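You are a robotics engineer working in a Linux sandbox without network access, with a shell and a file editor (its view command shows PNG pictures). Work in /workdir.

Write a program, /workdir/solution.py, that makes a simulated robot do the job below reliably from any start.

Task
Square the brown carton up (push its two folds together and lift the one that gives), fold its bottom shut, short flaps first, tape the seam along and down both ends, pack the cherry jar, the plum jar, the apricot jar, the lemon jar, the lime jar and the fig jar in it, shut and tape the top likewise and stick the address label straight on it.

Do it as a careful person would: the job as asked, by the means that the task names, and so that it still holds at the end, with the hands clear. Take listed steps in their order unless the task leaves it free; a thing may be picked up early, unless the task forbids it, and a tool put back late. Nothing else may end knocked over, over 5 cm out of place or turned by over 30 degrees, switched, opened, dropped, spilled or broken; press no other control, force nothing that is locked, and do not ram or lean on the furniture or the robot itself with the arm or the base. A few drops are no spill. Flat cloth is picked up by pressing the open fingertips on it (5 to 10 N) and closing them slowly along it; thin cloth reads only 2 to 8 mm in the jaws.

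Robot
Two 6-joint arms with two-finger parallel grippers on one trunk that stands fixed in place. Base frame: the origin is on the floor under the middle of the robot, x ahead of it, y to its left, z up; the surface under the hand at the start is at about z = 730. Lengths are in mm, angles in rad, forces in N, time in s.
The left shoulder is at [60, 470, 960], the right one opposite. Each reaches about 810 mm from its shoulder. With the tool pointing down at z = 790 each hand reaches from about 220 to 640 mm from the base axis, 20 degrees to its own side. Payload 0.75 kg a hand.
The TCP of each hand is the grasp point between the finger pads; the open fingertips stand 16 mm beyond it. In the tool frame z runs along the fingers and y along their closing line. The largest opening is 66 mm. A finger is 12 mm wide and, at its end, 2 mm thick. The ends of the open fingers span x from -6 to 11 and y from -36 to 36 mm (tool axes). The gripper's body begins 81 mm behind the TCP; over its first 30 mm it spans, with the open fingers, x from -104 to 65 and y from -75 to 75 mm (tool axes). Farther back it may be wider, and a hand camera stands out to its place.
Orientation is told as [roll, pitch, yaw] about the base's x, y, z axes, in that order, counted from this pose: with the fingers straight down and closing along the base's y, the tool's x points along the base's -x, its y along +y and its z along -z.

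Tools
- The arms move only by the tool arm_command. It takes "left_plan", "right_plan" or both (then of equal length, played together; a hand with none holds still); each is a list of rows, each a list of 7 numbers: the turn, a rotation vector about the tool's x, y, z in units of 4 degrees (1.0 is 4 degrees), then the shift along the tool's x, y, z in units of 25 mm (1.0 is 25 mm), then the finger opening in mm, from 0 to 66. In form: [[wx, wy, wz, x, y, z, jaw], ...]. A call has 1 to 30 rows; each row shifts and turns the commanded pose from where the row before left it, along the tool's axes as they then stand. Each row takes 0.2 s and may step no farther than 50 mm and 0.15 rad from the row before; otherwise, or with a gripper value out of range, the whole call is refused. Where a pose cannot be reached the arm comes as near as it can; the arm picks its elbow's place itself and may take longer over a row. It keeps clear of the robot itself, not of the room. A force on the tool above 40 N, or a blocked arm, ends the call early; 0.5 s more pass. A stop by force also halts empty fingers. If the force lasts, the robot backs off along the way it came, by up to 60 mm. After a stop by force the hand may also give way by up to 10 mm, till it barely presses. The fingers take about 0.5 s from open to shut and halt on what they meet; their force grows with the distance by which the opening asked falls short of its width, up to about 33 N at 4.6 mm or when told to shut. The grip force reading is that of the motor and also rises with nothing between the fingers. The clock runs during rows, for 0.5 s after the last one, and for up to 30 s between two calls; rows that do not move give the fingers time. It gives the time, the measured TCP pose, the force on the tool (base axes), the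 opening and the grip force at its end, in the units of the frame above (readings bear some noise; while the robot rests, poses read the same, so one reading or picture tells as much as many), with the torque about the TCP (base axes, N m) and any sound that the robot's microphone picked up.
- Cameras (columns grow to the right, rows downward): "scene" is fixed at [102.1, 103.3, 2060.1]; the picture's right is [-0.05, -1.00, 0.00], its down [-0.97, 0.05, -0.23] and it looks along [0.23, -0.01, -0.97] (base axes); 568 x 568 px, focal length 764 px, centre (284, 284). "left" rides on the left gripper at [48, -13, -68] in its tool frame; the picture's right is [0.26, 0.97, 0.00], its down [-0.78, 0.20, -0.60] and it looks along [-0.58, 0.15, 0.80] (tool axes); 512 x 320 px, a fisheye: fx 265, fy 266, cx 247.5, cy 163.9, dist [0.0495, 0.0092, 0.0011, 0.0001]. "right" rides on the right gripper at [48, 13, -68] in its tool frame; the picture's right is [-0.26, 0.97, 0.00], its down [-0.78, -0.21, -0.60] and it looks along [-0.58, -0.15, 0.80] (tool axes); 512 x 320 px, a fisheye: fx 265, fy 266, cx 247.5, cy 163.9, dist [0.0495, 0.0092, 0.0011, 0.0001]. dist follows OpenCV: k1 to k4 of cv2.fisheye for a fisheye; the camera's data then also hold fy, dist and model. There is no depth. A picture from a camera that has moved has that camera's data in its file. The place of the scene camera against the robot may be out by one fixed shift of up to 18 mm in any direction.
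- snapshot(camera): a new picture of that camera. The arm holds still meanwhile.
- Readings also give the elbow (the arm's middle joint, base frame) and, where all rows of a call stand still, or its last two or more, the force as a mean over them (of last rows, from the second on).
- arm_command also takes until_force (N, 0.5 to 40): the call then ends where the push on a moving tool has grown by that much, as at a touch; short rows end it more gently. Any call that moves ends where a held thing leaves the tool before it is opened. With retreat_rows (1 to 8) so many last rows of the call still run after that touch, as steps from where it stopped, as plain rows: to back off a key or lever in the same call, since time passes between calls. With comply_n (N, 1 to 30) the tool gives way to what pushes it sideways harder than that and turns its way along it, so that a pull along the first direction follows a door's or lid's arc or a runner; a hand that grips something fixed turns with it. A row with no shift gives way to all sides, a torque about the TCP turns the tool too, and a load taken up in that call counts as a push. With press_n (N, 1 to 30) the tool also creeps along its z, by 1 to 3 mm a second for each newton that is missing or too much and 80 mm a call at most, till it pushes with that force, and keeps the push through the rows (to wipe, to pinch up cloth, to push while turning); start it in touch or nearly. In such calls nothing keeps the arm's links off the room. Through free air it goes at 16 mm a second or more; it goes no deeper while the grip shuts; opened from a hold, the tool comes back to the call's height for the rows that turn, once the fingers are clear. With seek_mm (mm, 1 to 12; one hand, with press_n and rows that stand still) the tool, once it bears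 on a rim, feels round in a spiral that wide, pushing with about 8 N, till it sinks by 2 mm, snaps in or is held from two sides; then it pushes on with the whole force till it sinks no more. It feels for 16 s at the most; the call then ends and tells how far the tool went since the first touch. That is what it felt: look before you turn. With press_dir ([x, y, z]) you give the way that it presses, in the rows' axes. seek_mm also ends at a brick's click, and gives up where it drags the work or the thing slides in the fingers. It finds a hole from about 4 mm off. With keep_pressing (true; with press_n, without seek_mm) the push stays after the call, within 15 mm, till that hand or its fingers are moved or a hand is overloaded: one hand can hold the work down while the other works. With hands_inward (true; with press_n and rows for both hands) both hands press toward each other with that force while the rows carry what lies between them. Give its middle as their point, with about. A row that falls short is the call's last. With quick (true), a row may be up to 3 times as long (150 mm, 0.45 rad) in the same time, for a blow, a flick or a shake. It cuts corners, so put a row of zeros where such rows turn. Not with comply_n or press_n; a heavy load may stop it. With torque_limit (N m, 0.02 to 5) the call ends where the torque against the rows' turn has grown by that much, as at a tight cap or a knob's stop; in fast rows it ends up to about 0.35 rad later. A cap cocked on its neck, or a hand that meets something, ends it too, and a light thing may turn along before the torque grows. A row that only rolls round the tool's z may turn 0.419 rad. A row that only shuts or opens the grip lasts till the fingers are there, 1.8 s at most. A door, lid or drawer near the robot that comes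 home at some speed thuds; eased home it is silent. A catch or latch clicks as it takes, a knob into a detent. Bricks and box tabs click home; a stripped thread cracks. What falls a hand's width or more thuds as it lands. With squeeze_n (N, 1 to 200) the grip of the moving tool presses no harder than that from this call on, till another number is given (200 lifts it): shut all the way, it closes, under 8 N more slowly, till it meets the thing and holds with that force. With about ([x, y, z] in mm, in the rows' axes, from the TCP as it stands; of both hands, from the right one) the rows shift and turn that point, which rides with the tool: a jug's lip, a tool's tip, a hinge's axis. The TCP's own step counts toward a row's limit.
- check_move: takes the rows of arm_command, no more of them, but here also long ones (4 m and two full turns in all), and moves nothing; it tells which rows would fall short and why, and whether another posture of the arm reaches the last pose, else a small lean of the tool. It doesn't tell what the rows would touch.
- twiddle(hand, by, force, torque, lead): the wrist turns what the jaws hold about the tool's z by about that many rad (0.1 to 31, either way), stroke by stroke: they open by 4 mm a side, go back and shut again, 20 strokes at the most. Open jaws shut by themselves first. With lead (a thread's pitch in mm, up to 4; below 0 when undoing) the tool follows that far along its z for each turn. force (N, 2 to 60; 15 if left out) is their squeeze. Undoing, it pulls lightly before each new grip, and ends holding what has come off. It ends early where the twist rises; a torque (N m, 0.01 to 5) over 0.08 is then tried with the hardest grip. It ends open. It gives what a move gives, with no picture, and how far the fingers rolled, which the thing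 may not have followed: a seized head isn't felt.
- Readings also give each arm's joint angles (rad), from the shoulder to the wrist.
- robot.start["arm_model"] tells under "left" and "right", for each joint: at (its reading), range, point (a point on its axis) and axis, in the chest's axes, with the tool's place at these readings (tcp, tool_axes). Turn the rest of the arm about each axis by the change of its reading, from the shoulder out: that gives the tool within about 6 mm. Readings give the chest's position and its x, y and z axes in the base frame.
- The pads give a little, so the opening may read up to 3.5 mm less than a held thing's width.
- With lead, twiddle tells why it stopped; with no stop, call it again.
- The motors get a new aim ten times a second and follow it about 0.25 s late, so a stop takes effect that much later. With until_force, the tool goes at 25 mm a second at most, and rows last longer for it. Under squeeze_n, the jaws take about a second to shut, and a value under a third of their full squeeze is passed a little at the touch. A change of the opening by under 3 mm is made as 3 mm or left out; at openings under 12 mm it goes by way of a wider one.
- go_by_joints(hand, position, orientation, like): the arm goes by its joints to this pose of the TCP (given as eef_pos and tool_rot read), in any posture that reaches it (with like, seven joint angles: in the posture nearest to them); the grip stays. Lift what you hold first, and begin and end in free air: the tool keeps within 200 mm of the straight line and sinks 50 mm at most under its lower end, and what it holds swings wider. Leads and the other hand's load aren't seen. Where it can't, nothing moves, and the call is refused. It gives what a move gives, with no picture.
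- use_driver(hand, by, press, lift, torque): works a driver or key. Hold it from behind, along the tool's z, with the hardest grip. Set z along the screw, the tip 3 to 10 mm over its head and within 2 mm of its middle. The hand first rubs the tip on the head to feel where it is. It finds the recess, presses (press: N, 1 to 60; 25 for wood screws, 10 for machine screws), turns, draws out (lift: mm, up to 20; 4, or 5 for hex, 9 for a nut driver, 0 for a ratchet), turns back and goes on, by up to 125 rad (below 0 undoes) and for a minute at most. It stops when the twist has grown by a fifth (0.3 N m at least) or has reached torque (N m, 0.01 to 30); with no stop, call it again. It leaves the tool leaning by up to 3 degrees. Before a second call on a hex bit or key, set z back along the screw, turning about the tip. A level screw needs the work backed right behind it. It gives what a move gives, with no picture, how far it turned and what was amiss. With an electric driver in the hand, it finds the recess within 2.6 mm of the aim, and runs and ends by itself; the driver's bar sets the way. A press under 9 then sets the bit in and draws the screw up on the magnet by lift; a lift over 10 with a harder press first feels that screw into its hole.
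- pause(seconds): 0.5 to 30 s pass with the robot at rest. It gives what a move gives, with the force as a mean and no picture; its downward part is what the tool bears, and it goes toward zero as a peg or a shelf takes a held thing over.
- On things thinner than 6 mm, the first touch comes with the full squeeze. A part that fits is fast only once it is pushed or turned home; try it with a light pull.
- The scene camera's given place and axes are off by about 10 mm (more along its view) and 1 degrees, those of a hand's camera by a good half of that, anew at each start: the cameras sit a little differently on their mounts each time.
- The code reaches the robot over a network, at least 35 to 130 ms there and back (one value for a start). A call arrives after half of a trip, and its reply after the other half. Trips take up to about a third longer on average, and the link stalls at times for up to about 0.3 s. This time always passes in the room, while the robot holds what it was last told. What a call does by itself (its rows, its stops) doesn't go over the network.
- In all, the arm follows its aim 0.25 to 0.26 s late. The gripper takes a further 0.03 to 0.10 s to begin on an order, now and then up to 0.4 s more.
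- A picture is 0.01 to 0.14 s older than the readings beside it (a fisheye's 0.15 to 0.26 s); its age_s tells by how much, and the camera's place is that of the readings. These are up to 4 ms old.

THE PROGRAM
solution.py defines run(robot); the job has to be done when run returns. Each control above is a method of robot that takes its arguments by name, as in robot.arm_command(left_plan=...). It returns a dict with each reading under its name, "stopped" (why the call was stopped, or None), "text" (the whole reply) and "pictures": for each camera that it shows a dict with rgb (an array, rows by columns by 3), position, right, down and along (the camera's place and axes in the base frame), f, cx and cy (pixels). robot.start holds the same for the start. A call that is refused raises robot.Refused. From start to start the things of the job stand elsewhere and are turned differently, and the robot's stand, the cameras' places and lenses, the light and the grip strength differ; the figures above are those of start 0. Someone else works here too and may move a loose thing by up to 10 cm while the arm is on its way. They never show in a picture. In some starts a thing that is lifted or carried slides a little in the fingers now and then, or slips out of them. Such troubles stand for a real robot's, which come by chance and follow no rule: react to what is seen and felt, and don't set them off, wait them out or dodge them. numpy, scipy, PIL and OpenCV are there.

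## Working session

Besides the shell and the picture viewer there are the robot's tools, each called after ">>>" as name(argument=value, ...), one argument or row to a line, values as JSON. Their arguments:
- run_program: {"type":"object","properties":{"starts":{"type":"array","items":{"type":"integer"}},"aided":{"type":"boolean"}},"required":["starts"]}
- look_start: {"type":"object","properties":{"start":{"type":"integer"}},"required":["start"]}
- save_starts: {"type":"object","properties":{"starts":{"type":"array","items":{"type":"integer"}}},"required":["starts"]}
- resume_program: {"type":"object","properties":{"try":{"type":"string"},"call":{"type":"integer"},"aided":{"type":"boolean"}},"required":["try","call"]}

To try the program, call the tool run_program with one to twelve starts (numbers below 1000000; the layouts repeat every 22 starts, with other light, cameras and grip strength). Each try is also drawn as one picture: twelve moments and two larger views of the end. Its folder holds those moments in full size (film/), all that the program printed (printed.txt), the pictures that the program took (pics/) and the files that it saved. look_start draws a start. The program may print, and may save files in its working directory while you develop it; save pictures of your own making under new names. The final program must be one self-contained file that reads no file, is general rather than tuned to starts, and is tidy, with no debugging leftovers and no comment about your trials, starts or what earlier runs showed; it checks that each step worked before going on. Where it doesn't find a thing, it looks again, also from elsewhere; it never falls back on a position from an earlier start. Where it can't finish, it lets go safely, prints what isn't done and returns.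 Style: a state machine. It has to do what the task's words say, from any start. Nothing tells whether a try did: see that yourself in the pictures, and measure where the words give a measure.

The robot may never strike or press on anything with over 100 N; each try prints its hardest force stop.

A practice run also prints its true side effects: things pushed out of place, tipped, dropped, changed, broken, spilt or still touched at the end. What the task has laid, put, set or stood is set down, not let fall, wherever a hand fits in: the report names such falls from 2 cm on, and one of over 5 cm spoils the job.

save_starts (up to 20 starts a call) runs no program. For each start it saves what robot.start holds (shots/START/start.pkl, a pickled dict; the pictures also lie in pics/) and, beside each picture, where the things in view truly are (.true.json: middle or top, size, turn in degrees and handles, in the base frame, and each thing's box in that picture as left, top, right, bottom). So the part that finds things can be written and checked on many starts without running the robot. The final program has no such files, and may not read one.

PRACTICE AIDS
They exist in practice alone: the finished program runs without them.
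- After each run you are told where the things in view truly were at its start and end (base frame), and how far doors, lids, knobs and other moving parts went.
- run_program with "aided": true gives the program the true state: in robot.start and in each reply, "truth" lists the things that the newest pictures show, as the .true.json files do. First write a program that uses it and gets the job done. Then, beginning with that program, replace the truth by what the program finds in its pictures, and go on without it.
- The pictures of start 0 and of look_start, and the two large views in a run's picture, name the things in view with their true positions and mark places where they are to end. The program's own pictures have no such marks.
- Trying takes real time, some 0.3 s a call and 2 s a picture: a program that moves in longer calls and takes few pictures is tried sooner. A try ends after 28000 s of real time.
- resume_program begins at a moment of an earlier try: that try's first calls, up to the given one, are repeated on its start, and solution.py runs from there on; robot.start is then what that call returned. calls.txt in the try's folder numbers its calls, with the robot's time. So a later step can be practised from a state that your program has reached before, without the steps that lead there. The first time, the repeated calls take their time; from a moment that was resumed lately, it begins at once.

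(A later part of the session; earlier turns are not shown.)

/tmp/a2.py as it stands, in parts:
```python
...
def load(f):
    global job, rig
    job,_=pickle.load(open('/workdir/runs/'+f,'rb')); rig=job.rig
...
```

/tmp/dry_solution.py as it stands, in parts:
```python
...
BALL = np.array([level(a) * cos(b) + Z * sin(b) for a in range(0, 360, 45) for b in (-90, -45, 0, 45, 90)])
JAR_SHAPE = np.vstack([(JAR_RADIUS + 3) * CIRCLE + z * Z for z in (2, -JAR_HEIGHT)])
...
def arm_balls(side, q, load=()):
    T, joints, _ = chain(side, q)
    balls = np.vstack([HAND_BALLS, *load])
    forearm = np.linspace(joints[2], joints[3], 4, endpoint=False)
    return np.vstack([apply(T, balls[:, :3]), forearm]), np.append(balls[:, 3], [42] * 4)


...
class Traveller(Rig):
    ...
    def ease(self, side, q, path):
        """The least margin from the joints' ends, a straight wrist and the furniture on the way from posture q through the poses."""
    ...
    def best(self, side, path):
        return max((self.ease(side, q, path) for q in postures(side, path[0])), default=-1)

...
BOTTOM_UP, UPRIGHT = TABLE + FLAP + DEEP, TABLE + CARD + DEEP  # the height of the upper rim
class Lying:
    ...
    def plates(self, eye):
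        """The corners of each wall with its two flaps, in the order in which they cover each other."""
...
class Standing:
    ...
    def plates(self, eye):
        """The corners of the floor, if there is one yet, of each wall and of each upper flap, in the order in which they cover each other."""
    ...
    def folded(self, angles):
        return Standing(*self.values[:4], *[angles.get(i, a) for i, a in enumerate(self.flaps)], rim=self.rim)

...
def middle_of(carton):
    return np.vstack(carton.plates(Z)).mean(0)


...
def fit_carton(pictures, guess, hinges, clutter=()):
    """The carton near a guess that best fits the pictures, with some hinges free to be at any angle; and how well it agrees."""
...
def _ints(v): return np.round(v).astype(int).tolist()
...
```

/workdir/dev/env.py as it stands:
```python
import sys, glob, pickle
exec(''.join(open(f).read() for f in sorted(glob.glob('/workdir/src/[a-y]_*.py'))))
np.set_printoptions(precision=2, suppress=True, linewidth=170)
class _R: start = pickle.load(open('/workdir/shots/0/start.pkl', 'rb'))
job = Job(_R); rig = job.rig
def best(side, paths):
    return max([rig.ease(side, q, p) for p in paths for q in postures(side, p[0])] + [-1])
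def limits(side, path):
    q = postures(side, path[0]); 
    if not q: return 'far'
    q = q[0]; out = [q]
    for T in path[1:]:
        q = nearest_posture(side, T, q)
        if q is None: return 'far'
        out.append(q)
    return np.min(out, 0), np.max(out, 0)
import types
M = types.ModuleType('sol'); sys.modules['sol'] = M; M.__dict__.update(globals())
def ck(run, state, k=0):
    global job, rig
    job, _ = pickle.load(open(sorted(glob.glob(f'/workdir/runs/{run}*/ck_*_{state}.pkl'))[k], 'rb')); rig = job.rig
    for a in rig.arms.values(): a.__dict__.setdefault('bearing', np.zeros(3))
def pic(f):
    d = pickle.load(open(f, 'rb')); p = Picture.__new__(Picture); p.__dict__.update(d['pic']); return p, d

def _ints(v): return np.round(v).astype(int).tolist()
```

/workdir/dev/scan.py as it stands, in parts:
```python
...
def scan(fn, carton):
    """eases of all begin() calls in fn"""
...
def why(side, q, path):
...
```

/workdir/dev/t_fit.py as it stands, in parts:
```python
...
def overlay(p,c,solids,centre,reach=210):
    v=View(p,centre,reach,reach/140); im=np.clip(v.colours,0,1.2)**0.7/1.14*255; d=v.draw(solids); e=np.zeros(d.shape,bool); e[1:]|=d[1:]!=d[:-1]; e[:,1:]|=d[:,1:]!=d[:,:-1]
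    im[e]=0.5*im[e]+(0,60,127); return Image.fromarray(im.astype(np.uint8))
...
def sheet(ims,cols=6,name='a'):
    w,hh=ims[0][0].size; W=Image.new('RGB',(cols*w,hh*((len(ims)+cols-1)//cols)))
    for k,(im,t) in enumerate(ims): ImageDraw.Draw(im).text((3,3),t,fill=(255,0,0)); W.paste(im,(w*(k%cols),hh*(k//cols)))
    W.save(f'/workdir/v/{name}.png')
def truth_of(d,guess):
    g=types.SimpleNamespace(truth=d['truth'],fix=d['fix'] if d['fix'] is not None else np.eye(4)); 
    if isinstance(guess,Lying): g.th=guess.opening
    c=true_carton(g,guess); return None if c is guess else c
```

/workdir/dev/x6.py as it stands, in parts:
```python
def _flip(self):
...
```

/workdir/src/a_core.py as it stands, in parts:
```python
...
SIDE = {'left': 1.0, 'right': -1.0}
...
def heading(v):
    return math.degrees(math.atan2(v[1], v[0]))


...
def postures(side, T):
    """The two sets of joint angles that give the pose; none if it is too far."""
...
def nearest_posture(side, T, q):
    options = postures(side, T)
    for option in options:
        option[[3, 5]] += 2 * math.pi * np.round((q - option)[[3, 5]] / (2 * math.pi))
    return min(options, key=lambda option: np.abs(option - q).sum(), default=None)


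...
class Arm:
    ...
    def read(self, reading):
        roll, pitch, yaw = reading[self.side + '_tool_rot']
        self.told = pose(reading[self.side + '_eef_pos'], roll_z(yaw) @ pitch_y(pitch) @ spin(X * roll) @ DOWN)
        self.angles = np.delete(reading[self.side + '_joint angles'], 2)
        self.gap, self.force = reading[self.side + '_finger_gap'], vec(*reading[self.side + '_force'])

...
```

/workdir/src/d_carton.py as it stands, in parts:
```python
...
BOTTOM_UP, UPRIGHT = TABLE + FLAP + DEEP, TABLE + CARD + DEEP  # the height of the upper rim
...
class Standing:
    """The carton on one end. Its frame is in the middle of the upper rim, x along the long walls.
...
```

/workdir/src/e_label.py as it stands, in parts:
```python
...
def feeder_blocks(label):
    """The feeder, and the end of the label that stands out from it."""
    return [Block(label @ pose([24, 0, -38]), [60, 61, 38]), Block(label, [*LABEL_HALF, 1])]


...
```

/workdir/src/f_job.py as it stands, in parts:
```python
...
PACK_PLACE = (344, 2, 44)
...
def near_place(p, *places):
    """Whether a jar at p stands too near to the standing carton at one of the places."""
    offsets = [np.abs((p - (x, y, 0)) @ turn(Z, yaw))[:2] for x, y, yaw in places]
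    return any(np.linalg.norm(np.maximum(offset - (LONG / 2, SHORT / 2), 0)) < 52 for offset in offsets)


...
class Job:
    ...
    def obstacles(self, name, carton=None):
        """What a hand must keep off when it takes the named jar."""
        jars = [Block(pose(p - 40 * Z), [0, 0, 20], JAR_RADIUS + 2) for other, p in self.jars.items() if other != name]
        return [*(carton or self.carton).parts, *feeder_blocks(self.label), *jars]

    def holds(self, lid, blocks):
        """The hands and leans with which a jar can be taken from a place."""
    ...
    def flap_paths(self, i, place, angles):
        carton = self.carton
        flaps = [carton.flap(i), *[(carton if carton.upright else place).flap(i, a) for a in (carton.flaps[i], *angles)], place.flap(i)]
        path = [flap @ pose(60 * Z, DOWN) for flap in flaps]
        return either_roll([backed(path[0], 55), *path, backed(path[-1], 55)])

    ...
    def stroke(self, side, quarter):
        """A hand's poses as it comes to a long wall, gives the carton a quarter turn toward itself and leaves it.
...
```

```bash
cd /workdir && cat > /tmp/fl1.py <<'E'
exec(open('/workdir/dev/scan.py').read())
job,_=pickle.load(open(sorted(glob.glob('/workdir/runs/100_start62/ck_*_flip.pkl'))[0],'rb')); rig=job.rig
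print(job.carton.values, rig['right'].offset, rig['left'].offset)
for side in SIDE:
    p=job.stroke(side,0)
    for q in postures(side,p[0]): print(side,q,round(rig.ease(side,q,p),2),why(side,q,p))
p=job.stroke('right',0); q=postures('right',p[0])[0]
for T in p:
    q=nearest_posture('right',T,q); print(_ints(T[:3,3]),q)
for s in SIDE: rig[s].offset[:]=0
for yaw in (30,35,40,45):
  for y in (25,45,65):
    o=[]
    for x in (325,340,355):
        job.carton=Standing(x,y,yaw,0,90,90,90,90,rim=BOTTOM_UP)
        o.append(' '.join(f"{rig.best(side,job.stroke(side,0)):.2f}" for side in SIDE))
    print(yaw,y,' | '.join(o))
E
python3 /tmp/fl1.py; cat src/d_carton.py | sed -n 1,100p
```

```text
[344.48  47.96  41.02  -0.88  85.    90.    85.    90.  ] [-0.04 -0.01  0.01  0.08  0.04 -0.02] [-0.   -0.   -0.    0.05 -0.02 -0.02]
left [ 1.17  0.29  2.72 -2.83  1.44 -1.61] -1.2 q3=-1.15 q5=-0.08 stand=0.10
left [ 1.17  0.29  2.72  0.32 -1.44  1.53] 0.09 q4=0.23 stand=0.10
right [ 0.49  1.1   0.84  1.49  1.78 -0.38] 0.01 q1=0.02
right [ 0.49  1.1   0.84 -1.65 -1.78  2.76] 0.01 q1=0.02 q4=0.05 q5=0.29
[435, -47, 933] [ 0.49  1.1   0.84  1.49  1.78 -0.38]
[424, -34, 883] [ 0.52  1.2   0.82  1.49  1.74 -0.46]
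[411, -19, 883] [ 0.56  1.18  0.86  1.5   1.71 -0.47]
[411, -19, 903] [ 0.56  1.13  0.88  1.5   1.71 -0.45]
[403, -24, 927] [ 0.55  1.01  1.06  1.51  1.67 -0.69]
[395, -27, 939] [ 0.55  0.91  1.2   1.53  1.62 -0.94]
[387, -29, 945] [ 0.56  0.83  1.33  1.55  1.56 -1.18]
[378, -29, 943] [ 0.57  0.78  1.44  1.57  1.49 -1.43]
[370, -28, 934] [ 0.59  0.74  1.54  1.62  1.42 -1.69]
[363, -24, 918] [ 0.61  0.72  1.63  1.68  1.34 -1.96]
[358, -19, 896] [ 0.63  0.73  1.7   1.76  1.27 -2.24]
[354, -13, 869] [ 0.67  0.76  1.76  1.88  1.21 -2.54]
[354, -13, 846] [ 0.67  0.82  1.74  1.89  1.22 -2.59]
[358, -32, 846] [ 0.62  0.81  1.77  1.86  1.25 -2.6 ]
[361, -49, 894] [ 0.59  0.66  1.84  1.8   1.25 -2.52]
30 25 0.10 0.31 | 0.12 0.28 | 0.18 0.24
30 45 0.10 0.29 | 0.12 0.25 | 0.18 0.22
30 65 0.10 0.26 | 0.12 0.22 | 0.18 0.19
35 25 0.10 0.24 | 0.10 0.20 | 0.10 0.16
35 45 0.10 0.21 | 0.10 0.17 | 0.10 0.13
35 65 0.10 0.18 | 0.10 0.14 | 0.10 0.09
40 25 0.10 0.16 | 0.10 0.11 | 0.10 0.06
40 45 0.10 0.13 | 0.10 0.07 | 0.10 0.01
40 65 0.10 0.08 | 0.10 0.03 | 0.10 -0.05
45 25 0.04 0.06 | 0.10 -0.01 | 0.10 -0.10
45 45 0.04 0.01 | 0.10 -0.07 | 0.10 -0.22
45 65 0.04 -0.05 | 0.10 -0.17 | 0.10 -1.00


# ---------------------------------------------------------------- the carton

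LONG, SHORT, DEEP, FLAP, CARD = 210.0, 150.0, 112.0, 75.0, 3.0
SHORT_FLAPS, LONG_FLAPS = (0, 2), (1, 3)
BOTTOM_UP, UPRIGHT = TABLE + FLAP + DEEP, TABLE + CARD + DEEP  # the height of the upper rim


class Lying:
    """The carton flat or on its side. Its frame is on the table under the lower long wall, x toward its top end."""

    parts, strides, hinges = (), np.diag([4.0, 4, 1.5, 3]), [3]

    def __init__(self, x, y, yaw, opening):
        self.values, self.opening = vec(x, y, yaw, opening), opening
        self.T = pose([x, y, TABLE], turn(Z, yaw))
        self.slope = vec(0, -cos(opening), sin(opening)) * SHORT
        self.middle = self.T @ pose(self.slope / 2)

    def changed(self, values):
        return Lying(*values)

    def bent(self, hinge):
        """The values with other openings and the same middle."""
        return [vec(*apply(self.middle, cos(a) * SHORT / 2 * Y)[:2], self.values[2], a) for a in (2, *range(10, 111, 8))]

    def plates(self, eye):
        """The corners of each wall with its two flaps, in the order in which they cover each other."""
        along, slant = vec(DEEP / 2 + FLAP, 0, 0), turn(X, -self.opening)
        lower, upper = (CORNERS * (along + (0, 105, 1.6)) + lift for lift in (1.6 * Z, self.slope + 3.6 * Z + 1.6 * unit(self.slope)))
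        ends = [(CORNERS * (along + (-4, 75, 1.6))) @ slant.T + self.slope / 2 + 3 * Z + side * (105 + 1.6 * sin(self.opening)) * Y
                for side in (-1, 1)]
        ends = ends if apply(inv(self.middle), eye) @ slant[:, 2] > 0 else ends[::-1]
        return [apply(self.T, plate) for plate in (lower, *ends, upper)]

    def block(self):
        return Block(self.middle, [DEEP / 2 + FLAP, (LONG + abs(self.slope[1])) / 2, self.slope[2] / 2 + 8])


class Standing:
    """The carton on one end. Its frame is in the middle of the upper rim, x along the long walls.

    The upper flaps are numbered from +x round to the left; their angles count inward from upright.
    """

    strides, hinges = np.vstack([np.diag([4.0, 4, 2, 2, 5, 5, 5, 5]), [0, 0, 2, -2, 0, 0, 0, 0]]), [5, 7, 4, 6]

    def __init__(self, x, y, yaw, skew, *flaps, rim, slack=0.0):
        self.values, self.yaw, self.skew, self.flaps, self.rim = vec(x, y, yaw, skew, *flaps), yaw, skew, vec(*flaps), rim
        self.T, self.slack = pose([x, y, rim], turn(Z, yaw)), slack
        self.u, self.v, self.upright = self.T[:3, 0], self.T[:3, 1], rim == UPRIGHT

    def flap(self, i, angle=None):
        """A flap's frame: in the middle of its hinge, y out of its outer face and z toward its edge."""
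        sign = 1 if i < 2 else -1
        if i in SHORT_FLAPS:
            place, outward = vec(sign * 106, 0, -4), sign * level(self.skew)
        else:
            place, outward = sign * 76 * level(90 + self.skew), sign * Y
        return self.T @ pose(place, aim(Z, outward) @ turn(X, self.flaps[i] if angle is None else angle))

    def changed(self, values):
        return Standing(*values, rim=self.rim)

    def bent(self, hinge):
        """The values with one flap at other angles."""
        return [np.where(np.arange(8) == hinge, a, self.values) for a in range(-66, 91, 6)]

    def plates(self, eye):
        """The corners of the floor, if there is one yet, of each wall and of each upper flap, in the order in which they cover each other."""
        height, shear = (self.rim - TABLE) / 2, np.array([X, level(90 + self.skew), Z])
        floor = [CORNERS * (105, 75, 1) - (2 * height - 5) * Z] * self.upright
        walls = [CORNERS * half + middle for sign in (1, -1) for half, middle in
                 (((1.6, 76, height - 2), (106.5 * sign, 0, -height - 2)), ((106, 1.6, height), (0, 76.5 * sign, -height)))]
        walls.sort(key=lambda wall: (apply(inv(self.T), eye) - wall.mean(0))[:2] @ unit(wall.mean(0)[:2]))
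        frames = [self.flap(i) for i in range(4)]
        order = sorted(range(4), key=lambda i: (apply(inv(frames[i]), eye)[1] > 0, i % 2, -np.linalg.norm(frames[i][:3, 3] - eye)))
        flaps = [apply(frames[i], CORNERS * ((71, 102)[i % 2], 1.6, FLAP / 2) + FLAP / 2 * Z) for i in order]
        return [apply(self.T, plate @ shear) for plate in floor + walls] + flaps

    def folded(self, angles):
        return Standing(*self.values[:4], *[angles.get(i, a) for i, a in enumerate(self.flaps)], rim=self.rim)

    def stands_at(self, place, mm, deg):
        return np.linalg.norm(self.values[:2] - place[:2]) < mm and abs(self.yaw - place[2]) < deg

    def block(self):
        out = FLAP * np.sin(np.radians(np.clip(-self.flaps, 0, 90)))
        top = self.rim + FLAP * max(map(cos, self.flaps))
        return Block(shifted(self.T, ((top + TABLE) / 2 - self.rim) * Z),
                     [108 + out[::2].max(), 78 + out[1::2].max(), (top - TABLE) / 2])

    @cached_property
    def parts(self):
        """Blocks that cover the walls and the upper flaps, with so many mm of slack."""
        body = Block(shifted(self.T, (TABLE - self.rim) / 2 * Z), [108, 78, (self.rim - TABLE) / 2], self.slack)
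        return [body] + [Block(self.flap(i) @ pose(FLAP / 2 * Z), [(SHORT, LONG)[i % 2] / 2, 2, FLAP / 2], self.slack) for i in range(4)]
```

```bash
cd /workdir && cat > /tmp/j1.py <<'E'
exec(open('/workdir/dev/scan.py').read())
last={}
for f in sorted(glob.glob('/workdir/runs/100_start44/ck_*.pkl')):
    job,st=pickle.load(open(f,'rb'))
    ch={k:_ints(v[:2]) for k,v in job.jars.items() if k not in last or np.linalg.norm(v-last[k])>12}
    if ch or set(last)-set(job.jars): print(f[-22:],ch,set(last)-set(job.jars))
    last=dict(job.jars)
rig=job.rig
print(job.label[:3,3],heading(job.label[:3,0]),job.carton.values)
name,lid=next(iter(job.jars.items()))
for what,blocks in (('none',[]),('feeder',feeder_blocks(job.label)),('carton',job.carton.parts),('all',job.obstacles(name))):
    print(what,job.holds(lid,blocks))
for shift in ((0, 45, 0), (45, 45, 0), (0, 85, 0), (45, 90, 0), (45, 0, 0), (0, -40, 0),(-20,60,0),(-20,100,-15),(0,120,0)):
    place = Standing(*np.add(PACK_PLACE, shift), 0, *job.carton.flaps, rim=UPRIGHT, slack=8)
    print(shift, not any(near_place(p, place.values[:3]) for p in job.jars.values()), [round(rig.best('left',p),2) for p in job.flap_paths(1,place,())], job.holds(lid,job.obstacles(name,place)))
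E
python3 /tmp/j1.py; cat src/e_label.py | sed -n 1,30p; grep -n "def bare_spots" -A22 src/b_jars.py
```

```text
4/ck_031_make_room.pkl {'cherry': [354, -89], 'plum': [299, -179], 'apricot': [514, -118], 'lemon': [577, 100], 'lime': [506, -35], 'fig': [441, -188]} set()
4/ck_050_make_room.pkl {'cherry': [370, -230]} set()
4/ck_070_make_room.pkl {'lime': [535, -200]} set()
tart44/ck_477_pack.pkl {} {'cherry'}
tart44/ck_498_pack.pkl {'plum': [250, -230]} set()
tart44/ck_521_pack.pkl {} {'plum'}
tart44/ck_539_pack.pkl {'apricot': [541, -37]} set()
tart44/ck_562_pack.pkl {'lemon': [580, 175]} set()
tart44/ck_586_pack.pkl {} {'lemon'}
tart44/ck_612_pack.pkl {} {'lime'}
tart44/ck_636_pack.pkl {} {'fig'}
[ 625.76 -110.58  805.  ] 13.80857972914879 [338.52  11.56  43.98   0.78 -44.55 -41.35 -42.   -45.25]
none [('right', 28), ('right', -28), ('right', 42), ('right', -42)]
feeder [('right', -28), ('right', 42), ('right', -42)]
carton [('right', 42), ('right', -42)]
all []
(0, 45, 0) True [0.35, 0.35] []
(45, 45, 0) True [np.float64(0.19), np.float64(0.19)] []
(0, 85, 0) True [0.24, 0.24] []
(45, 90, 0) True [np.float64(0.04), np.float64(0.04)] []
(45, 0, 0) True [np.float64(0.32), np.float64(0.32)] []
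(0, -40, 0) True [0.35, 0.35] []
(-20, 60, 0) True [0.35, 0.35] []
(-20, 100, -15) True [np.float64(-0.09), np.float64(-0.09)] [('right', -42)]
(0, 120, 0) True [-0.05, -0.05] [('right', -28), ('right', -42)]


# ---------------------------------------------------------------- the label
# Its frame is in its middle, x from the end that overhangs the feeder to the other one.

LABEL_HALF, LABEL_LEVEL = vec(57, 38), TABLE + 75


def feeder_blocks(label):
    """The feeder, and the end of the label that stands out from it."""
    return [Block(label @ pose([24, 0, -38]), [60, 61, 38]), Block(label, [*LABEL_HALF, 1])]


LABEL_TILT, LABEL_PINCH = 22, vec(-40, 0, 0)


def label_holds(side):
    """Poses, in the label's frame, in which a hand pinches the free end from its own side."""
    return [tip(LABEL_PINCH, turn(Y, LABEL_TILT) @ turn(Z, -SIDE[side] * swing) @ aim(X, up * Z)) for swing in (30, 15, 45, 60, 75, 0) for up in (1, -1)]


def peel_path(label, hold):
    before = backed(hold, 35)
    return [label @ T for T in (shifted(before, 70 * Z), before, hold, shifted(hold, vec(-8, 0, 25)), shifted(hold, vec(0, 0, 110)))]


def lay_path(place, hold):
    """The far end of the label meets the carton first; the hand comes down about that end, and draws out."""
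    arc = [about(LABEL_HALF[0] * X, Y, a) @ about(LABEL_PINCH, Y, -a) @ hold for a in (40, 22, 12, 4)]
    return [place @ T for T in (*arc, shifted(arc[-1], vec(-45, 0, 10)))]
101:def bare_spots(picture):
102-    """Places on the table, at the level of a lid, where the picture shows room for a jar."""
103-    colours, shown, points = plan_view(picture, (190, -350), (700, 430), TABLE, 5.0)
104-    pale = shown & (colours.min(2) > 0.5) & (np.ptp(colours, axis=2) < 0.14)
105-    even = cv2.morphologyEx(np.log(colours.mean(2) + 0.1), cv2.MORPH_GRADIENT, np.ones((2, 2))) < 0.12
106-    room = [5 * cv2.distanceTransform(np.pad(mask, 1).astype(np.uint8), cv2.DIST_L2, 5)[1:-1:3, 1:-1:3] for mask in (pale, even)]
107-    return points[::3, ::3][(room[0] > 44) & (room[1] > 30)] + JAR_HEIGHT * Z
108-
109-
110-# ---------------------------------------------------------------- calibration
111-
112-JOINT_DOUBT = np.radians([1.5, 0.5, 0.7, 4.0, 0.7, 5.0])
113-MOUNT_DOUBT = vec(5, 5, 12, 0.008, 0.008, 0.008)
114-SCENE_DOUBT = vec(14, 14, 24, 0.016, 0.016, 0.016)
115-FINGER_CORNERS = {'left': np.array([[8, -35, 16], [8, 32.5, 16]]), 'right': np.array([[8, -32.5, 16], [8, 35, 16]])}
116-
117-
118-def finger_corners(pictures):
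119-    """The pixels of the open fingers' far corners. The fingers are what stays dark in all of a hand's pictures."""
120-    light = np.max([balanced(picture).max(2) for picture in pictures], axis=0)
121-    light = cv2.resize(cv2.GaussianBlur(light, (0, 0), 0.7), None, fx=4, fy=4, interpolation=cv2.INTER_LINEAR)
122-    dark = cv2.morphologyEx((light < 0.6 * np.median(light[:600, 700:1300])).astype(np.uint8), cv2.MORPH_OPEN, np.ones((3, 3)))
123-    _, parts = cv2.connectedComponents(dark)
```

```bash
cd /workdir && python3 -c "
from PIL import Image
ims=[Image.open(f) for f in sorted(__import__('glob').glob('runs/100_start44/film/*.png'))]
print([i.size for i in ims][:2])
W=Image.new('RGB',(1200,800))
for k,j in enumerate((0,2,6,7,9,11)):
    im=ims[j]; W.paste(im.resize((400,400)),(400*(k%3),400*(k//3)))
W.save('v/a.png')"
```

```text
[(640, 400), (640, 400)]
```

View /workdir/v/a.png

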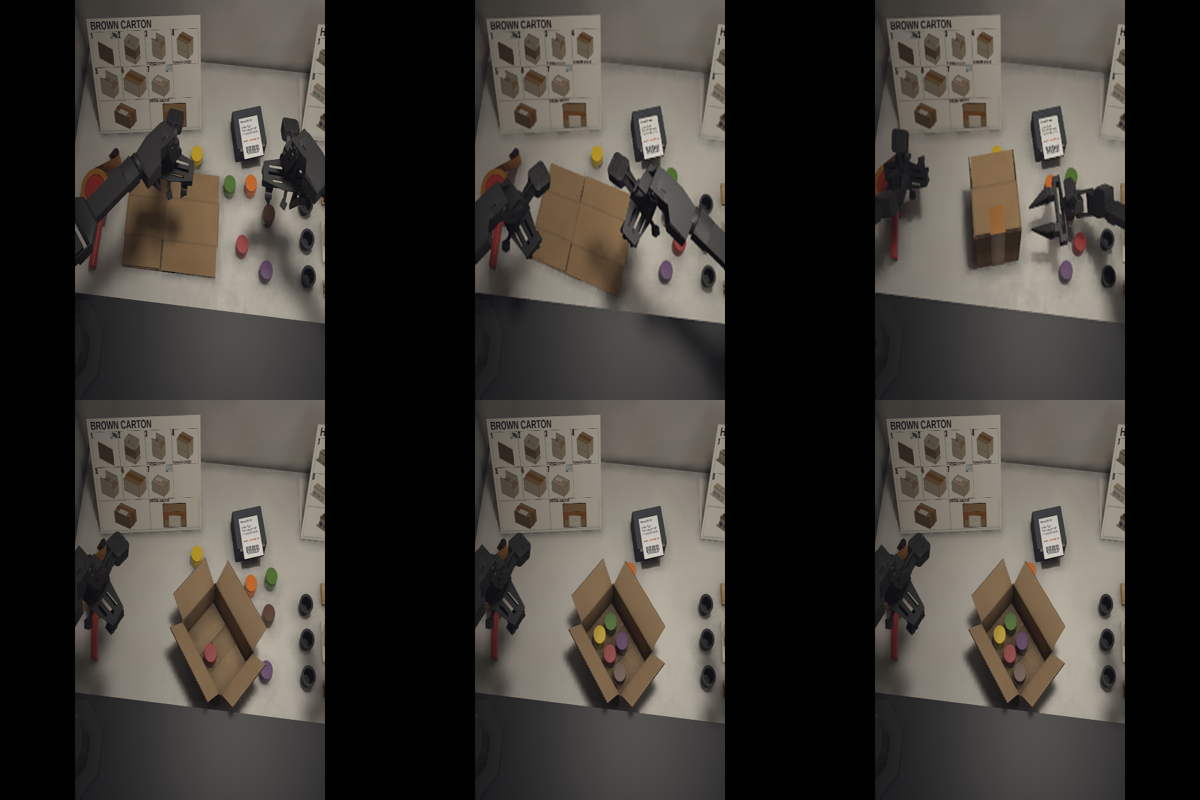

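```bash
cd /workdir && cat /tmp/a5.py; python3 /tmp/a5.py 100 | cut -c1-200; grep -v '^     #' runs/100_start62/log.txt | awk '/^aim_gun/{n++} n==1' | sed -E 's/ t\[[^]]*\]//' | grep -v "note: \['heard" | cut -c1-170 | head -32
```

```text
import re,glob,math,sys
for d in sorted(glob.glob(f'/workdir/runs/{sys.argv[1]}*')):
    est=None
    for l in open(d+'/log.txt'):
        m=re.search(r'look .* S\[(-?\d+),(-?\d+),(-?\d+),.* err\[([-\d.]+),([-\d.]+),([-\d.]+)',l)
        if m: est=[float(x) for x in m.groups()]
        if l.startswith('hold_shut'): st=1
        m=re.search(r'\] held .*R e(\[[^]]*\]).* S\[(-?\d+),(-?\d+),(-?\d+),.*roller\[(-?\d+),(-?\d+)',l)
        if m:
            t=[float(x) for x in m.groups()[1:4]]; y=math.radians(est[2]); v=lambda dx,dy:-dx*math.sin(y)+dy*math.cos(y); u=lambda dx,dy:dx*math.cos(y)+dy*math.sin(y)
            t0=[est[i]-est[3+i] for i in range(3)]
            print(d[-2:],f'look err v{v(est[3],est[4]):.1f} yaw{est[5]:.1f} | moved u{u(t[0]-t0[0],t[1]-t0[1]):.1f} v{v(t[0]-t0[0],t[1]-t0[1]):.1f} yaw{t[2]-t0[2]:.1f} | R e{m[1]} roller v{m[6]}')
44 look err v-1.5 yaw0.3 | moved u1.3 v0.9 yaw0.3 | R e[2,1,-3] roller v0
45 look err v-0.6 yaw-0.2 | moved u0.7 v1.8 yaw0.8 | R e[3,-1,-1] roller v-5
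45 look err v-0.6 yaw0.2 | moved u-1.2 v-0.6 yaw-0.8 | R e[-4,1,-3] roller v2
47 look err v-0.8 yaw-0.2 | moved u-0.8 v-4.4 yaw-0.2 | R e[1,2,-4] roller v1
47 look err v3.4 yaw2.0 | moved u-7.1 v-1.1 yaw4.0 | R e[2,-3,-6] roller v1
51 look err v0.6 yaw-1.3 | moved u0.1 v3.1 yaw-0.3 | R e[3,1,-4] roller v-1
51 look err v0.8 yaw-0.7 | moved u-0.5 v-0.2 yaw0.3 | R e[1,-2,-6] roller v0
53 look err v-0.3 yaw-0.2 | moved u-0.1 v2.7 yaw-0.2 | R e[-1,0,-3] roller v-2
55 look err v0.2 yaw-0.0 | moved u0.9 v-5.8 yaw0.0 | R e[-3,5,-2] roller v6
56 look err v-0.3 yaw0.5 | moved u0.1 v1.4 yaw0.5 | R e[4,-1,-3] roller v3
56 look err v-0.6 yaw0.7 | moved u-0.6 v-1.2 yaw0.7 | R e[-4,1,-5] roller v-1
61 look err v0.2 yaw0.2 | moved u-0.4 v-3.6 yaw0.2 | R e[-3,5,-1] roller v1
61 look err v0.4 yaw-0.2 | moved u1.0 v-1.2 yaw-0.2 | R e[-4,0,-3] roller v-17
62 look err v-2.9 yaw-1.4 | moved u5.1 v2.5 yaw3.6 | R e[-1,2,-2] roller v15
63 look err v0.5 yaw0.1 | moved u1.9 v-6.9 yaw1.1 | R e[1,0,-2] roller v-3
63 look err v1.0 yaw0.3 | moved u-0.9 v-0.4 yaw0.3 | R e[-5,1,-4] roller v-1
64 look err v-1.1 yaw0.5 | moved u-0.2 v1.8 yaw-0.5 | R e[4,-1,-3] roller v0
64 look err v-0.9 yaw0.7 | moved u-1.5 v-0.9 yaw-0.3 | R e[-1,1,-3] roller v4
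64 look err v0.3 yaw1.3 | moved u-0.7 v-0.3 yaw-0.7 | R e[-3,1,-5] roller v3
aim_gun @262
  [436] grip [140,36,110] droop 40 err[3.4,1.1,-4.6][0.0,0.9,-0.0]
  [436] aimed L e[0,-1,-2] 1d F[-2,-11,0] g22 S[338,49,42,0,85,50,87,50] roller[-161,8,42] h95 ax[5,1]
hold_shut @269
  [447] held L e[0,0,-1] 1d F[0,-7,-4] g22 R e[-1,2,-2] 1d F[1,4,30] g30 S[342,47,42,0,90,90,90,89] roller[-162,15,43] h95 ax[6,1]
tape @278
  [450] (-160,40) f0 {} L e[0,1,5] 1d F[-2,7,-8] g22 R e[-1,2,-2] 1d F[1,4,30] g30 S[342,47,42,0,90,90,90,89] roller[-166,11,47] h94 ax[6,0]
  [452] (-129,-50) f0 {} L e[1,0,1] 1d F[0,-8,-4] g22 R e[-1,2,-2] 1d F[1,2,30] g30 S[343,47,42,0,90,90,90,89] roller[-133,9,-46] h95 ax[5,1]
  [453] grip [140,36,110] droop 40 err[2.7,-0.5,-7.0][0.0,1.1,-0.3]
  [455] (-129,-50) f0 {} L e[1,0,0] 0d F[2,-4,-5] g22 R e[-1,1,-2] 1d F[1,3,29] g30 S[343,47,42,0,90,90,90,89] roller[-132,11,-47] h95 ax[5,1]
  [457] (-120.5,-50) f-6 {'rip': 1} L e[4,0,0] 1d F[-2,-12,-4] g22 R e[-1,1,-2] 1d F[1,2,29] g30 S[343,47,42,0,90,90,90,89] roller[-120,6,-47] h95 ax[5,0]
  [458] (-120.5,-27) f-9 {'rip': 1} L e[7,1,0] 1d F[-2,-4,-8] g23 R e[-1,1,-2] 1d F[1,2,30] g30 S[343,47,42,0,90,90,90,89] roller[-121,0,-26] h94 ax[5,-1]
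  [460] (-120.5,-8) f-9 {'rip': 1} L e[7,2,0] 1d F[-2,-4,-9] g23 R e[0,1,-2] 1d F[2,2,29] g30 S[343,47,42,0,90,90,90,89] roller[-121,-1,-8] h93 ax[5,-2]
  [462] (-126,4) f0 {} L e[3,1,0] 0d F[0,-1,-7] g22 R e[0,1,-2] 1d F[0,1,30] g30 S[343,47,42,0,90,90,90,89] roller[-130,-10,5] h93 ax[6,-6]
  [463] (-126,16) f0 {} L e[3,1,1] 0d F[0,0,-8] g22 R e[0,1,-2] 1d F[0,1,29] g30 S[343,47,42,0,90,90,90,89] roller[-132,-10,16] h93 ax[6,-6]
  [465] (-116,30) f0 {} L e[0,0,4] 1d F[1,-11,-1] g22 R e[0,1,-2] 1d F[-1,1,29] g30 S[343,47,42,0,90,90,90,89] roller[-126,-11,34] h90 ax[6,-6]
  [466] (-95,24) f0 {} L e[0,0,1] 0d F[1,-8,-3] g22 R e[0,1,-2] 1d F[-1,1,29] g30 S[343,47,42,0,90,90,90,89] roller[-101,-12,25] h90 ax[6,-6]
  [467] grip [130,34,126] droop 47 err[2.7,-0.9,-4.5][0.0,0.4,-0.5]
  [469] (-95,24) f0 {} L e[0,1,6] 1d F[-1,9,-8] g22 R e[0,1,-2] 1d F[0,1,29] g30 S[343,47,42,0,90,90,90,89] roller[-99,5,32] h91 ax[6,0]
  [473] (-95,14.5) f0 {} L e[-1,-1,-2] 0d F[3,-9,0] g22 R e[0,1,-2] 1d F[-1,1,28] g30 S[343,47,42,0,90,90,90,89] roller[-99,5,17] h92 ax[5,0]
  [475] (-93,14.5) f0 {'rip': 1} L e[-3,-2,-3] 1d F[0,-10,5] g22 R e[2,0,-2] 1d F[0,0,28] g30 S[343,47,42,0,91,90,91,90] roller[-103,6,13] h91 ax[6,0]
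  [476] (-70,14.5) f0 {'rip': 2} L e[-2,-2,-3] 1d F[1,-9,6] g22 R e[2,0,-2] 1d F[0,-1,28] g30 S[342,47,42,0,92,90,91,90] roller[-80,2,14] h90 ax[6,0]
  [479] (-10,14.5) f0 {'rip': 3} L e[-12,-8,-3] 3d F[-2,-11,5] g22 R e[6,-1,-2] 1d F[4,4,28] g30 S[342,48,42,0,92,90,92,90] roller[-41,-2,14] h82 ax[5,0]
  [487] (50,14.5) f0 {'rip': 1} L e[2,3,-3] 1d F[-3,3,-4] g22 R e[2,0,-3] 0d F[0,1,26] g30 S[342,47,42,0,90,90,90,90] roller[52,-7,14] h83 ax[5,1]
  [490] (102,14.5) f0 {'rip': 2} L e[4,1,-3] 1d F[-6,3,0] g22 R e[3,0,-3] 1d F[1,1,27] g30 S[342,47,42,0,90,90,90,90] roller[103,-16,14] h80 ax[5,0]
  [491] (112,24) f0 {} L e[4,4,2] 1d F[-7,4,-8] g22 R e[3,0,-3] 1d F[1,0,28] g30 S[342,47,42,0,90,90,90,90] roller[117,-15,29] h76 ax[5,0]
  [493] (128,20) f0 {} L e[5,7,4] 2d F[-7,3,-6] g22 R e[3,0,-3] 1d F[0,1,27] g30 S[342,47,42,0,90,90,90,90] roller[136,-16,24] h63 ax[5,-1]
  [494] (132,4) f0 {} L e[6,9,2] 2d F[-10,2,-6] g22 R e[3,0,-3] 1d F[0,0,28] g30 S[342,47,42,0,90,90,90,90] roller[145,-15,5] h47 ax[5,0]
  [496] (128,-6) f0 {} L e[8,9,1] 2d F[-9,1,-5] g22 R e[3,0,-3] 1d F[0,1,28] g30 S[342,47,42,0,90,90,90,90] roller[142,-16,-8] h38 ax[5,0]
  [497] grip [130,35,126] droop 47 err[1.1,-1.1,-7.8][-0.0,0.3,-0.5]
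  [499] (128,-6) f0 {} L e[7,9,2] 2d F[-6,0,-4] g22 R e[3,0,-3] 1d F[0,0,28] g30 S[342,47,42,0,90,90,90,90] roller[139,-17,-8] h37 ax[5,-1]
  [503] (120.5,-7) f6 {'rip': 1} L e[1,2,-3] 0d F[11,2,-5] g22 R e[3,0,-3] 1d F[0,0,28] g30 S[342,47,42,0,90,90,90,90] roller[123,-10,-11] h37 ax[6,1]
```

```bash
cd /workdir && cat src/c_fit.py; sed -n 100,161p src/d_carton.py; cat dev/t_fit.py
```

```text
# ---------------------------------------------------------------- fitting shapes to pictures

CORNERS = np.array([(a, b, c) for a in (-1, 1) for b in (-1, 1) for c in (-1, 1)], float)
CIRCLE = np.array([level(a) for a in range(0, 360, 10)])
BALL = np.array([level(a) * cos(b) + Z * sin(b) for a in range(0, 360, 45) for b in (-90, -45, 0, 45, 90)])
JAR_SHAPE = np.vstack([(JAR_RADIUS + 3) * CIRCLE + z * Z for z in (2, -JAR_HEIGHT)])


def warmth(colours):
    red, _, blue = np.moveaxis(colours, -1, 0)
    return (red - blue) / (red + blue + 0.03)


def is_brown(colours):
    """From -1 to 1, how surely each pixel shows card. A dark one may show something in front of it."""
    sure = np.clip(np.minimum(warmth(colours) - 0.15, 0.62 - warmth(colours)) / 0.06, -1, 1)
    return np.maximum(sure, -np.clip(colours.mean(2) * 2.5 - 0.4, 0.15, 1)).astype(np.float32)


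class View:
    """The part of a picture round a point, as a pinhole camera with so many mm to a pixel there would see it."""

    def __init__(self, picture, centre, reach, scale):
        self.origin, self.half = picture.T[:3, 3], round(reach / scale)
        self.R, self.focal = aim(centre - self.origin, picture.T[:3, 1]), np.linalg.norm(centre - self.origin) / scale
        rays = np.stack(np.meshgrid(*[np.arange(-self.half, self.half + 1.0)] * 2, [self.focal]), -1)[:, :, 0]
        pixels = picture.project(self.origin + rays @ self.R.T)
        self.shown = picture.shows(pixels)
        self.colours = cv2.GaussianBlur(sample(balanced(picture), pixels), (0, 0), 0.8)
        light = np.sqrt(self.colours.mean(2)) * self.shown
        self.slopes = [np.minimum(np.abs(np.diff(light, axis=axis)) / scale, 0.04) / 0.04 - 0.15 for axis in (0, 1)]
        self.scale = scale

    def project(self, points):
        p = (points - self.origin) @ self.R
        return self.half + self.focal * p[:, :2] / np.maximum(p[:, 2:], 5)

    def draw(self, solids):
        """An image that holds the number, from 1 on, of the last of the convex solids that covers each pixel."""
        image = np.zeros(self.shown.shape, np.uint8)
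        for number, points in enumerate(solids, 1):
            cv2.fillConvexPoly(image, cv2.convexHull(np.round(16 * self.project(points)).astype(np.int32)), number, shift=4)
        return image

    def outline(self, points):
        """Points along the outline of a convex solid, and the outward direction at each of them in the view."""
        pixels = self.project(points)
        hull = cv2.convexHull(pixels.astype(np.float32), returnPoints=False).ravel()
        along, outward = [], []
        for a, b in zip(hull, np.roll(hull, -1)):
            length = np.linalg.norm(pixels[b] - pixels[a])
            n = min(int(length / 5 + 0.7), 80)
            along += [points[a] + (points[b] - points[a]) * (k + 0.5) / n for k in range(n)]
            outward += [(pixels[b] - pixels[a])[::-1] * (1, -1) / length] * n
        return np.reshape(along, (-1, 3)), np.reshape(outward, (-1, 2))

    def edge_support(self, image):
        """How much of the drawing's outlines, in mm, lies on edges in the picture."""
        return (self.slopes[0][image[1:] != image[:-1]].sum() + self.slopes[1][image[:, 1:] != image[:, :-1]].sum()) * self.scale

    def area_support(self, region, likeness):
        """The sum of the likeness over a region, in square mm."""
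        return cv2.mean(likeness, region.view(np.uint8))[0] * np.count_nonzero(region) * self.scale ** 2


def climb(score, values, strides, sizes):
    """Search for the values with the best score, along each of the strides in turn and in ever shorter steps."""
    best = score(values)
    for size in sizes:
        for stride in strides:
            for step in (size * stride, -size * stride):
                start = best
                while (trial := max((score(values + k * step), k) for k in (1, 2)))[0] > best:
                    best, values = trial[0], values + trial[1] * step
                if best > start:
                    break
    return values

def middle_of(carton):
    return np.vstack(carton.plates(Z)).mean(0)


class CartonFit:
    """How well cartons near a guess fit the brown shape and its edges in some pictures, at so many mm to a pixel.

    What the clutter covers, a list of convex solids, tells nothing.
    """

    def __init__(self, pictures, guess, scale, clutter):
        reach = np.linalg.norm(np.vstack(guess.plates(Z)) - middle_of(guess), axis=1).max() + 20 * scale - 10
        self.guess, self.views = guess, [View(picture, middle_of(guess), reach, scale) for picture in pictures]
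        self.browns = [is_brown(view.colours) * (view.shown & (view.draw(clutter) == 0)) for view in self.views]

    def drawings(self, values):
        carton = self.guess.changed(values)
        return [view.draw(carton.plates(view.origin)) for view in self.views]

    def score(self, values):
        doubt = np.abs(values - self.guess.values) / np.abs(self.guess.strides).max(0)
        return sum(view.area_support(image > 0, brown) + 4 * view.edge_support(image)
                   for view, brown, image in zip(self.views, self.browns, self.drawings(values))) - 60 * np.sqrt(doubt).sum() * len(self.views)

    def agreement(self, values):
        """The share of the brown shape that agrees with the carton's outline."""
        wrong = right = 0
        for brown, image in zip(self.browns, self.drawings(values)):
            rim = (cv2.dilate(image, np.ones((21, 21))) > 0) & (image == 0)
            wrong += np.sum((image > 0) & (brown < -0.5)) + np.sum(rim & (brown > 0.5))
            right += np.sum((image > 0) & (brown > 0))
        return (right - wrong) / max(right, 1)

    def climb(self, values, hinges, sizes):
        """Better values near these; of the hinges only those listed may bend."""
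        fixed = [hinge for hinge in self.guess.hinges if hinge not in hinges]
        return climb(self.score, values, [stride for stride in self.guess.strides if not stride[fixed].any()], sizes)


def fit_carton(pictures, guess, hinges, clutter=()):
    """The carton near a guess that best fits the pictures, with some hinges free to be at any angle; and how well it agrees."""
    values = CartonFit(pictures, guess, 4.0, clutter).climb(guess.values, (), (4, 2, 1, 0.5))
    fit = CartonFit(pictures, guess.changed(values), 1.6, clutter)
    values = fit.climb(values, (), (0.5, 0.25))
    for hinge in hinges:
        values = max([values, *guess.changed(values).bent(hinge)], key=fit.score)
    values = fit.climb(values, guess.hinges if hinges else (), (0.5, 0.25, 0.25, 0.12))
    return guess.changed(values), fit.agreement(values)


def spot_carton(pictures, guess):
    """The guess, moved to the largest patch that the pictures agree to be brown, and turned to fit it."""
    views = [plan_view(picture, (100, -400), (800, 700), middle_of(guess)[2], 8.0) for picture in pictures]
    brown = sum(shown * (is_brown(colours) > 0) for colours, shown, _ in views) / (sum(shown for _, shown, _ in views) + 0.5)
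    brown = cv2.GaussianBlur(np.float32(brown), (0, 0), 10, borderType=cv2.BORDER_CONSTANT)
    place, values = views[0][2][np.unravel_index(brown.argmax(), brown.shape)], guess.values.copy()
    values[:2] += (place - middle_of(guess))[:2]
    pictures = sorted(pictures, key=lambda picture: -picture.shows(picture.project(place + 150 * CIRCLE)).sum())[:3]
    fit = CartonFit(pictures, guess.changed(values), 6.0, ())
    turned = [fit.climb(values + a * np.eye(len(values))[2], (), (4, 2, 1)) for a in range(-45, 46, 15)]
    return guess.changed(max(turned, key=fit.score))
exec(open('/workdir/dev/env.py').read())
import time
from PIL import Image, ImageDraw
h=open('/workdir/dev/harness.py').read(); exec(h[h.index('def true_tube'):h.index('def _show')])
def overlay(p,c,solids,centre,reach=210):
    v=View(p,centre,reach,reach/140); im=np.clip(v.colours,0,1.2)**0.7/1.14*255; d=v.draw(solids); e=np.zeros(d.shape,bool); e[1:]|=d[1:]!=d[:-1]; e[:,1:]|=d[:,1:]!=d[:,:-1]
    im[e]=0.5*im[e]+(0,60,127); return Image.fromarray(im.astype(np.uint8))
def sorted_plates(p,c): return c.plates(p.T[:3,3])
def sheet(ims,cols=6,name='a'):
    w,hh=ims[0][0].size; W=Image.new('RGB',(cols*w,hh*((len(ims)+cols-1)//cols)))
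    for k,(im,t) in enumerate(ims): ImageDraw.Draw(im).text((3,3),t,fill=(255,0,0)); W.paste(im,(w*(k%cols),hh*(k//cols)))
    W.save(f'/workdir/v/{name}.png')
def truth_of(d,guess):
    g=types.SimpleNamespace(truth=d['truth'],fix=d['fix'] if d['fix'] is not None else np.eye(4)); 
    if isinstance(guess,Lying): g.th=guess.opening
    c=true_carton(g,guess); return None if c is guess else c
```

```bash
cd /workdir && cat > /tmp/h1.py <<'E'
exec(open('/workdir/dev/t_fit.py').read())
ims=[]
for d in sorted(glob.glob('/workdir/runs/100_start*')):
    for f in sorted(glob.glob(d+'/ck_*_tape.pkl')):
        n=int(f.split('ck_')[1][:3]); job,_=pickle.load(open(f,'rb')); rig=job.rig
        fs=[g for g in sorted(glob.glob(d+'/p_*.pkl')) if n-3<=int(g.split('p_')[1][:3])<=n]
        P=[pic(g) for g in fs]; 
        guess=job.carton.folded(dict.fromkeys(range(4),90)); T=truth_of(P[-1][1],guess)
        def solids(side):
            pts,r=arm_balls(side,rig[side].q,rig.loads[side]); return [p+(k+8)*BALL for p,k in zip(pts,r)]
        out=[]
        def err(c):
            e=c.values-T.values; return f"{e[:2]@T.u[:2]:5.1f}{e[:2]@T.v[:2]:5.1f}{e[2]:5.1f}"
        clutter=[lid+JAR_SHAPE for lid in job.jars.values()]+solids('left')+solids('right')
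        c,a=fit_carton([P[1][0]],guess,(),clutter)
        print(d[-2:],n,'before',err(guess),'| scene',err(c),f'{a:.2f}')
        if len(ims)<12:
            for p,_ in P: ims.append((overlay(p,c,c.plates(p.T[:3,3]),middle_of(c)),d[-2:]))
sheet(ims,4)
E
timeout 500 python3 /tmp/h1.py
```

```text
44 309 before  -1.8 -2.7 -0.8 | scene   0.1 -0.4 -0.6 0.99
45 278 before  -2.0 -2.2 -1.3 | scene  -0.5 -0.2  0.3 0.96
45 764 before  -0.7  0.3  0.3 | scene  -0.0  1.1 -0.2 0.96
47 285 before  -0.1  3.1 -0.2 | scene  -1.1  0.1 -0.2 0.97
47 717 before   1.2 -0.0 -0.7 | scene   0.1  0.9  0.3 0.97
51 258 before   2.8 -2.0 -1.2 | scene   1.4  1.8 -0.7 0.97
51 693 before   1.7  1.2 -0.8 | scene   1.6  2.6 -0.8 0.97
53 311 before   4.4 -2.9 -0.2 | scene   1.0 -0.8 -1.2 0.98
55 267 before  -2.5  6.2 -0.5 | scene  -1.1  1.4 -0.0 0.98
56 275 before  -3.1 -1.8 -0.1 | scene  -1.9 -0.2 -0.1 0.98
56 661 before  -0.9  0.2  0.7 | scene  -0.9  0.2 -0.8 0.98
61 271 before   1.3  5.2  0.2 | scene   1.2  0.9 -0.1 0.97
61 733 before   1.9  0.9 -0.1 | scene   1.5  1.3 -0.6 0.96
62 278 before  -3.2 -4.4 -5.7 | scene   1.6 -8.7 -5.7 0.95
63 340 before  -2.5  7.8 -0.6 | scene  -0.4  2.4 -0.1 0.98
63 759 before  -0.3  1.3  0.4 | scene  -0.3  1.3 -0.6 0.98
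64 299 before  -1.0 -3.0  0.4 | scene  -1.4 -0.2 -0.1 0.98
64 389 before  -0.8 -0.4  0.6 | scene  -2.7  0.5  1.1 0.75
64 828 before  -1.3  0.6  1.3 | scene  -2.5 -1.0 -0.7 0.97
```

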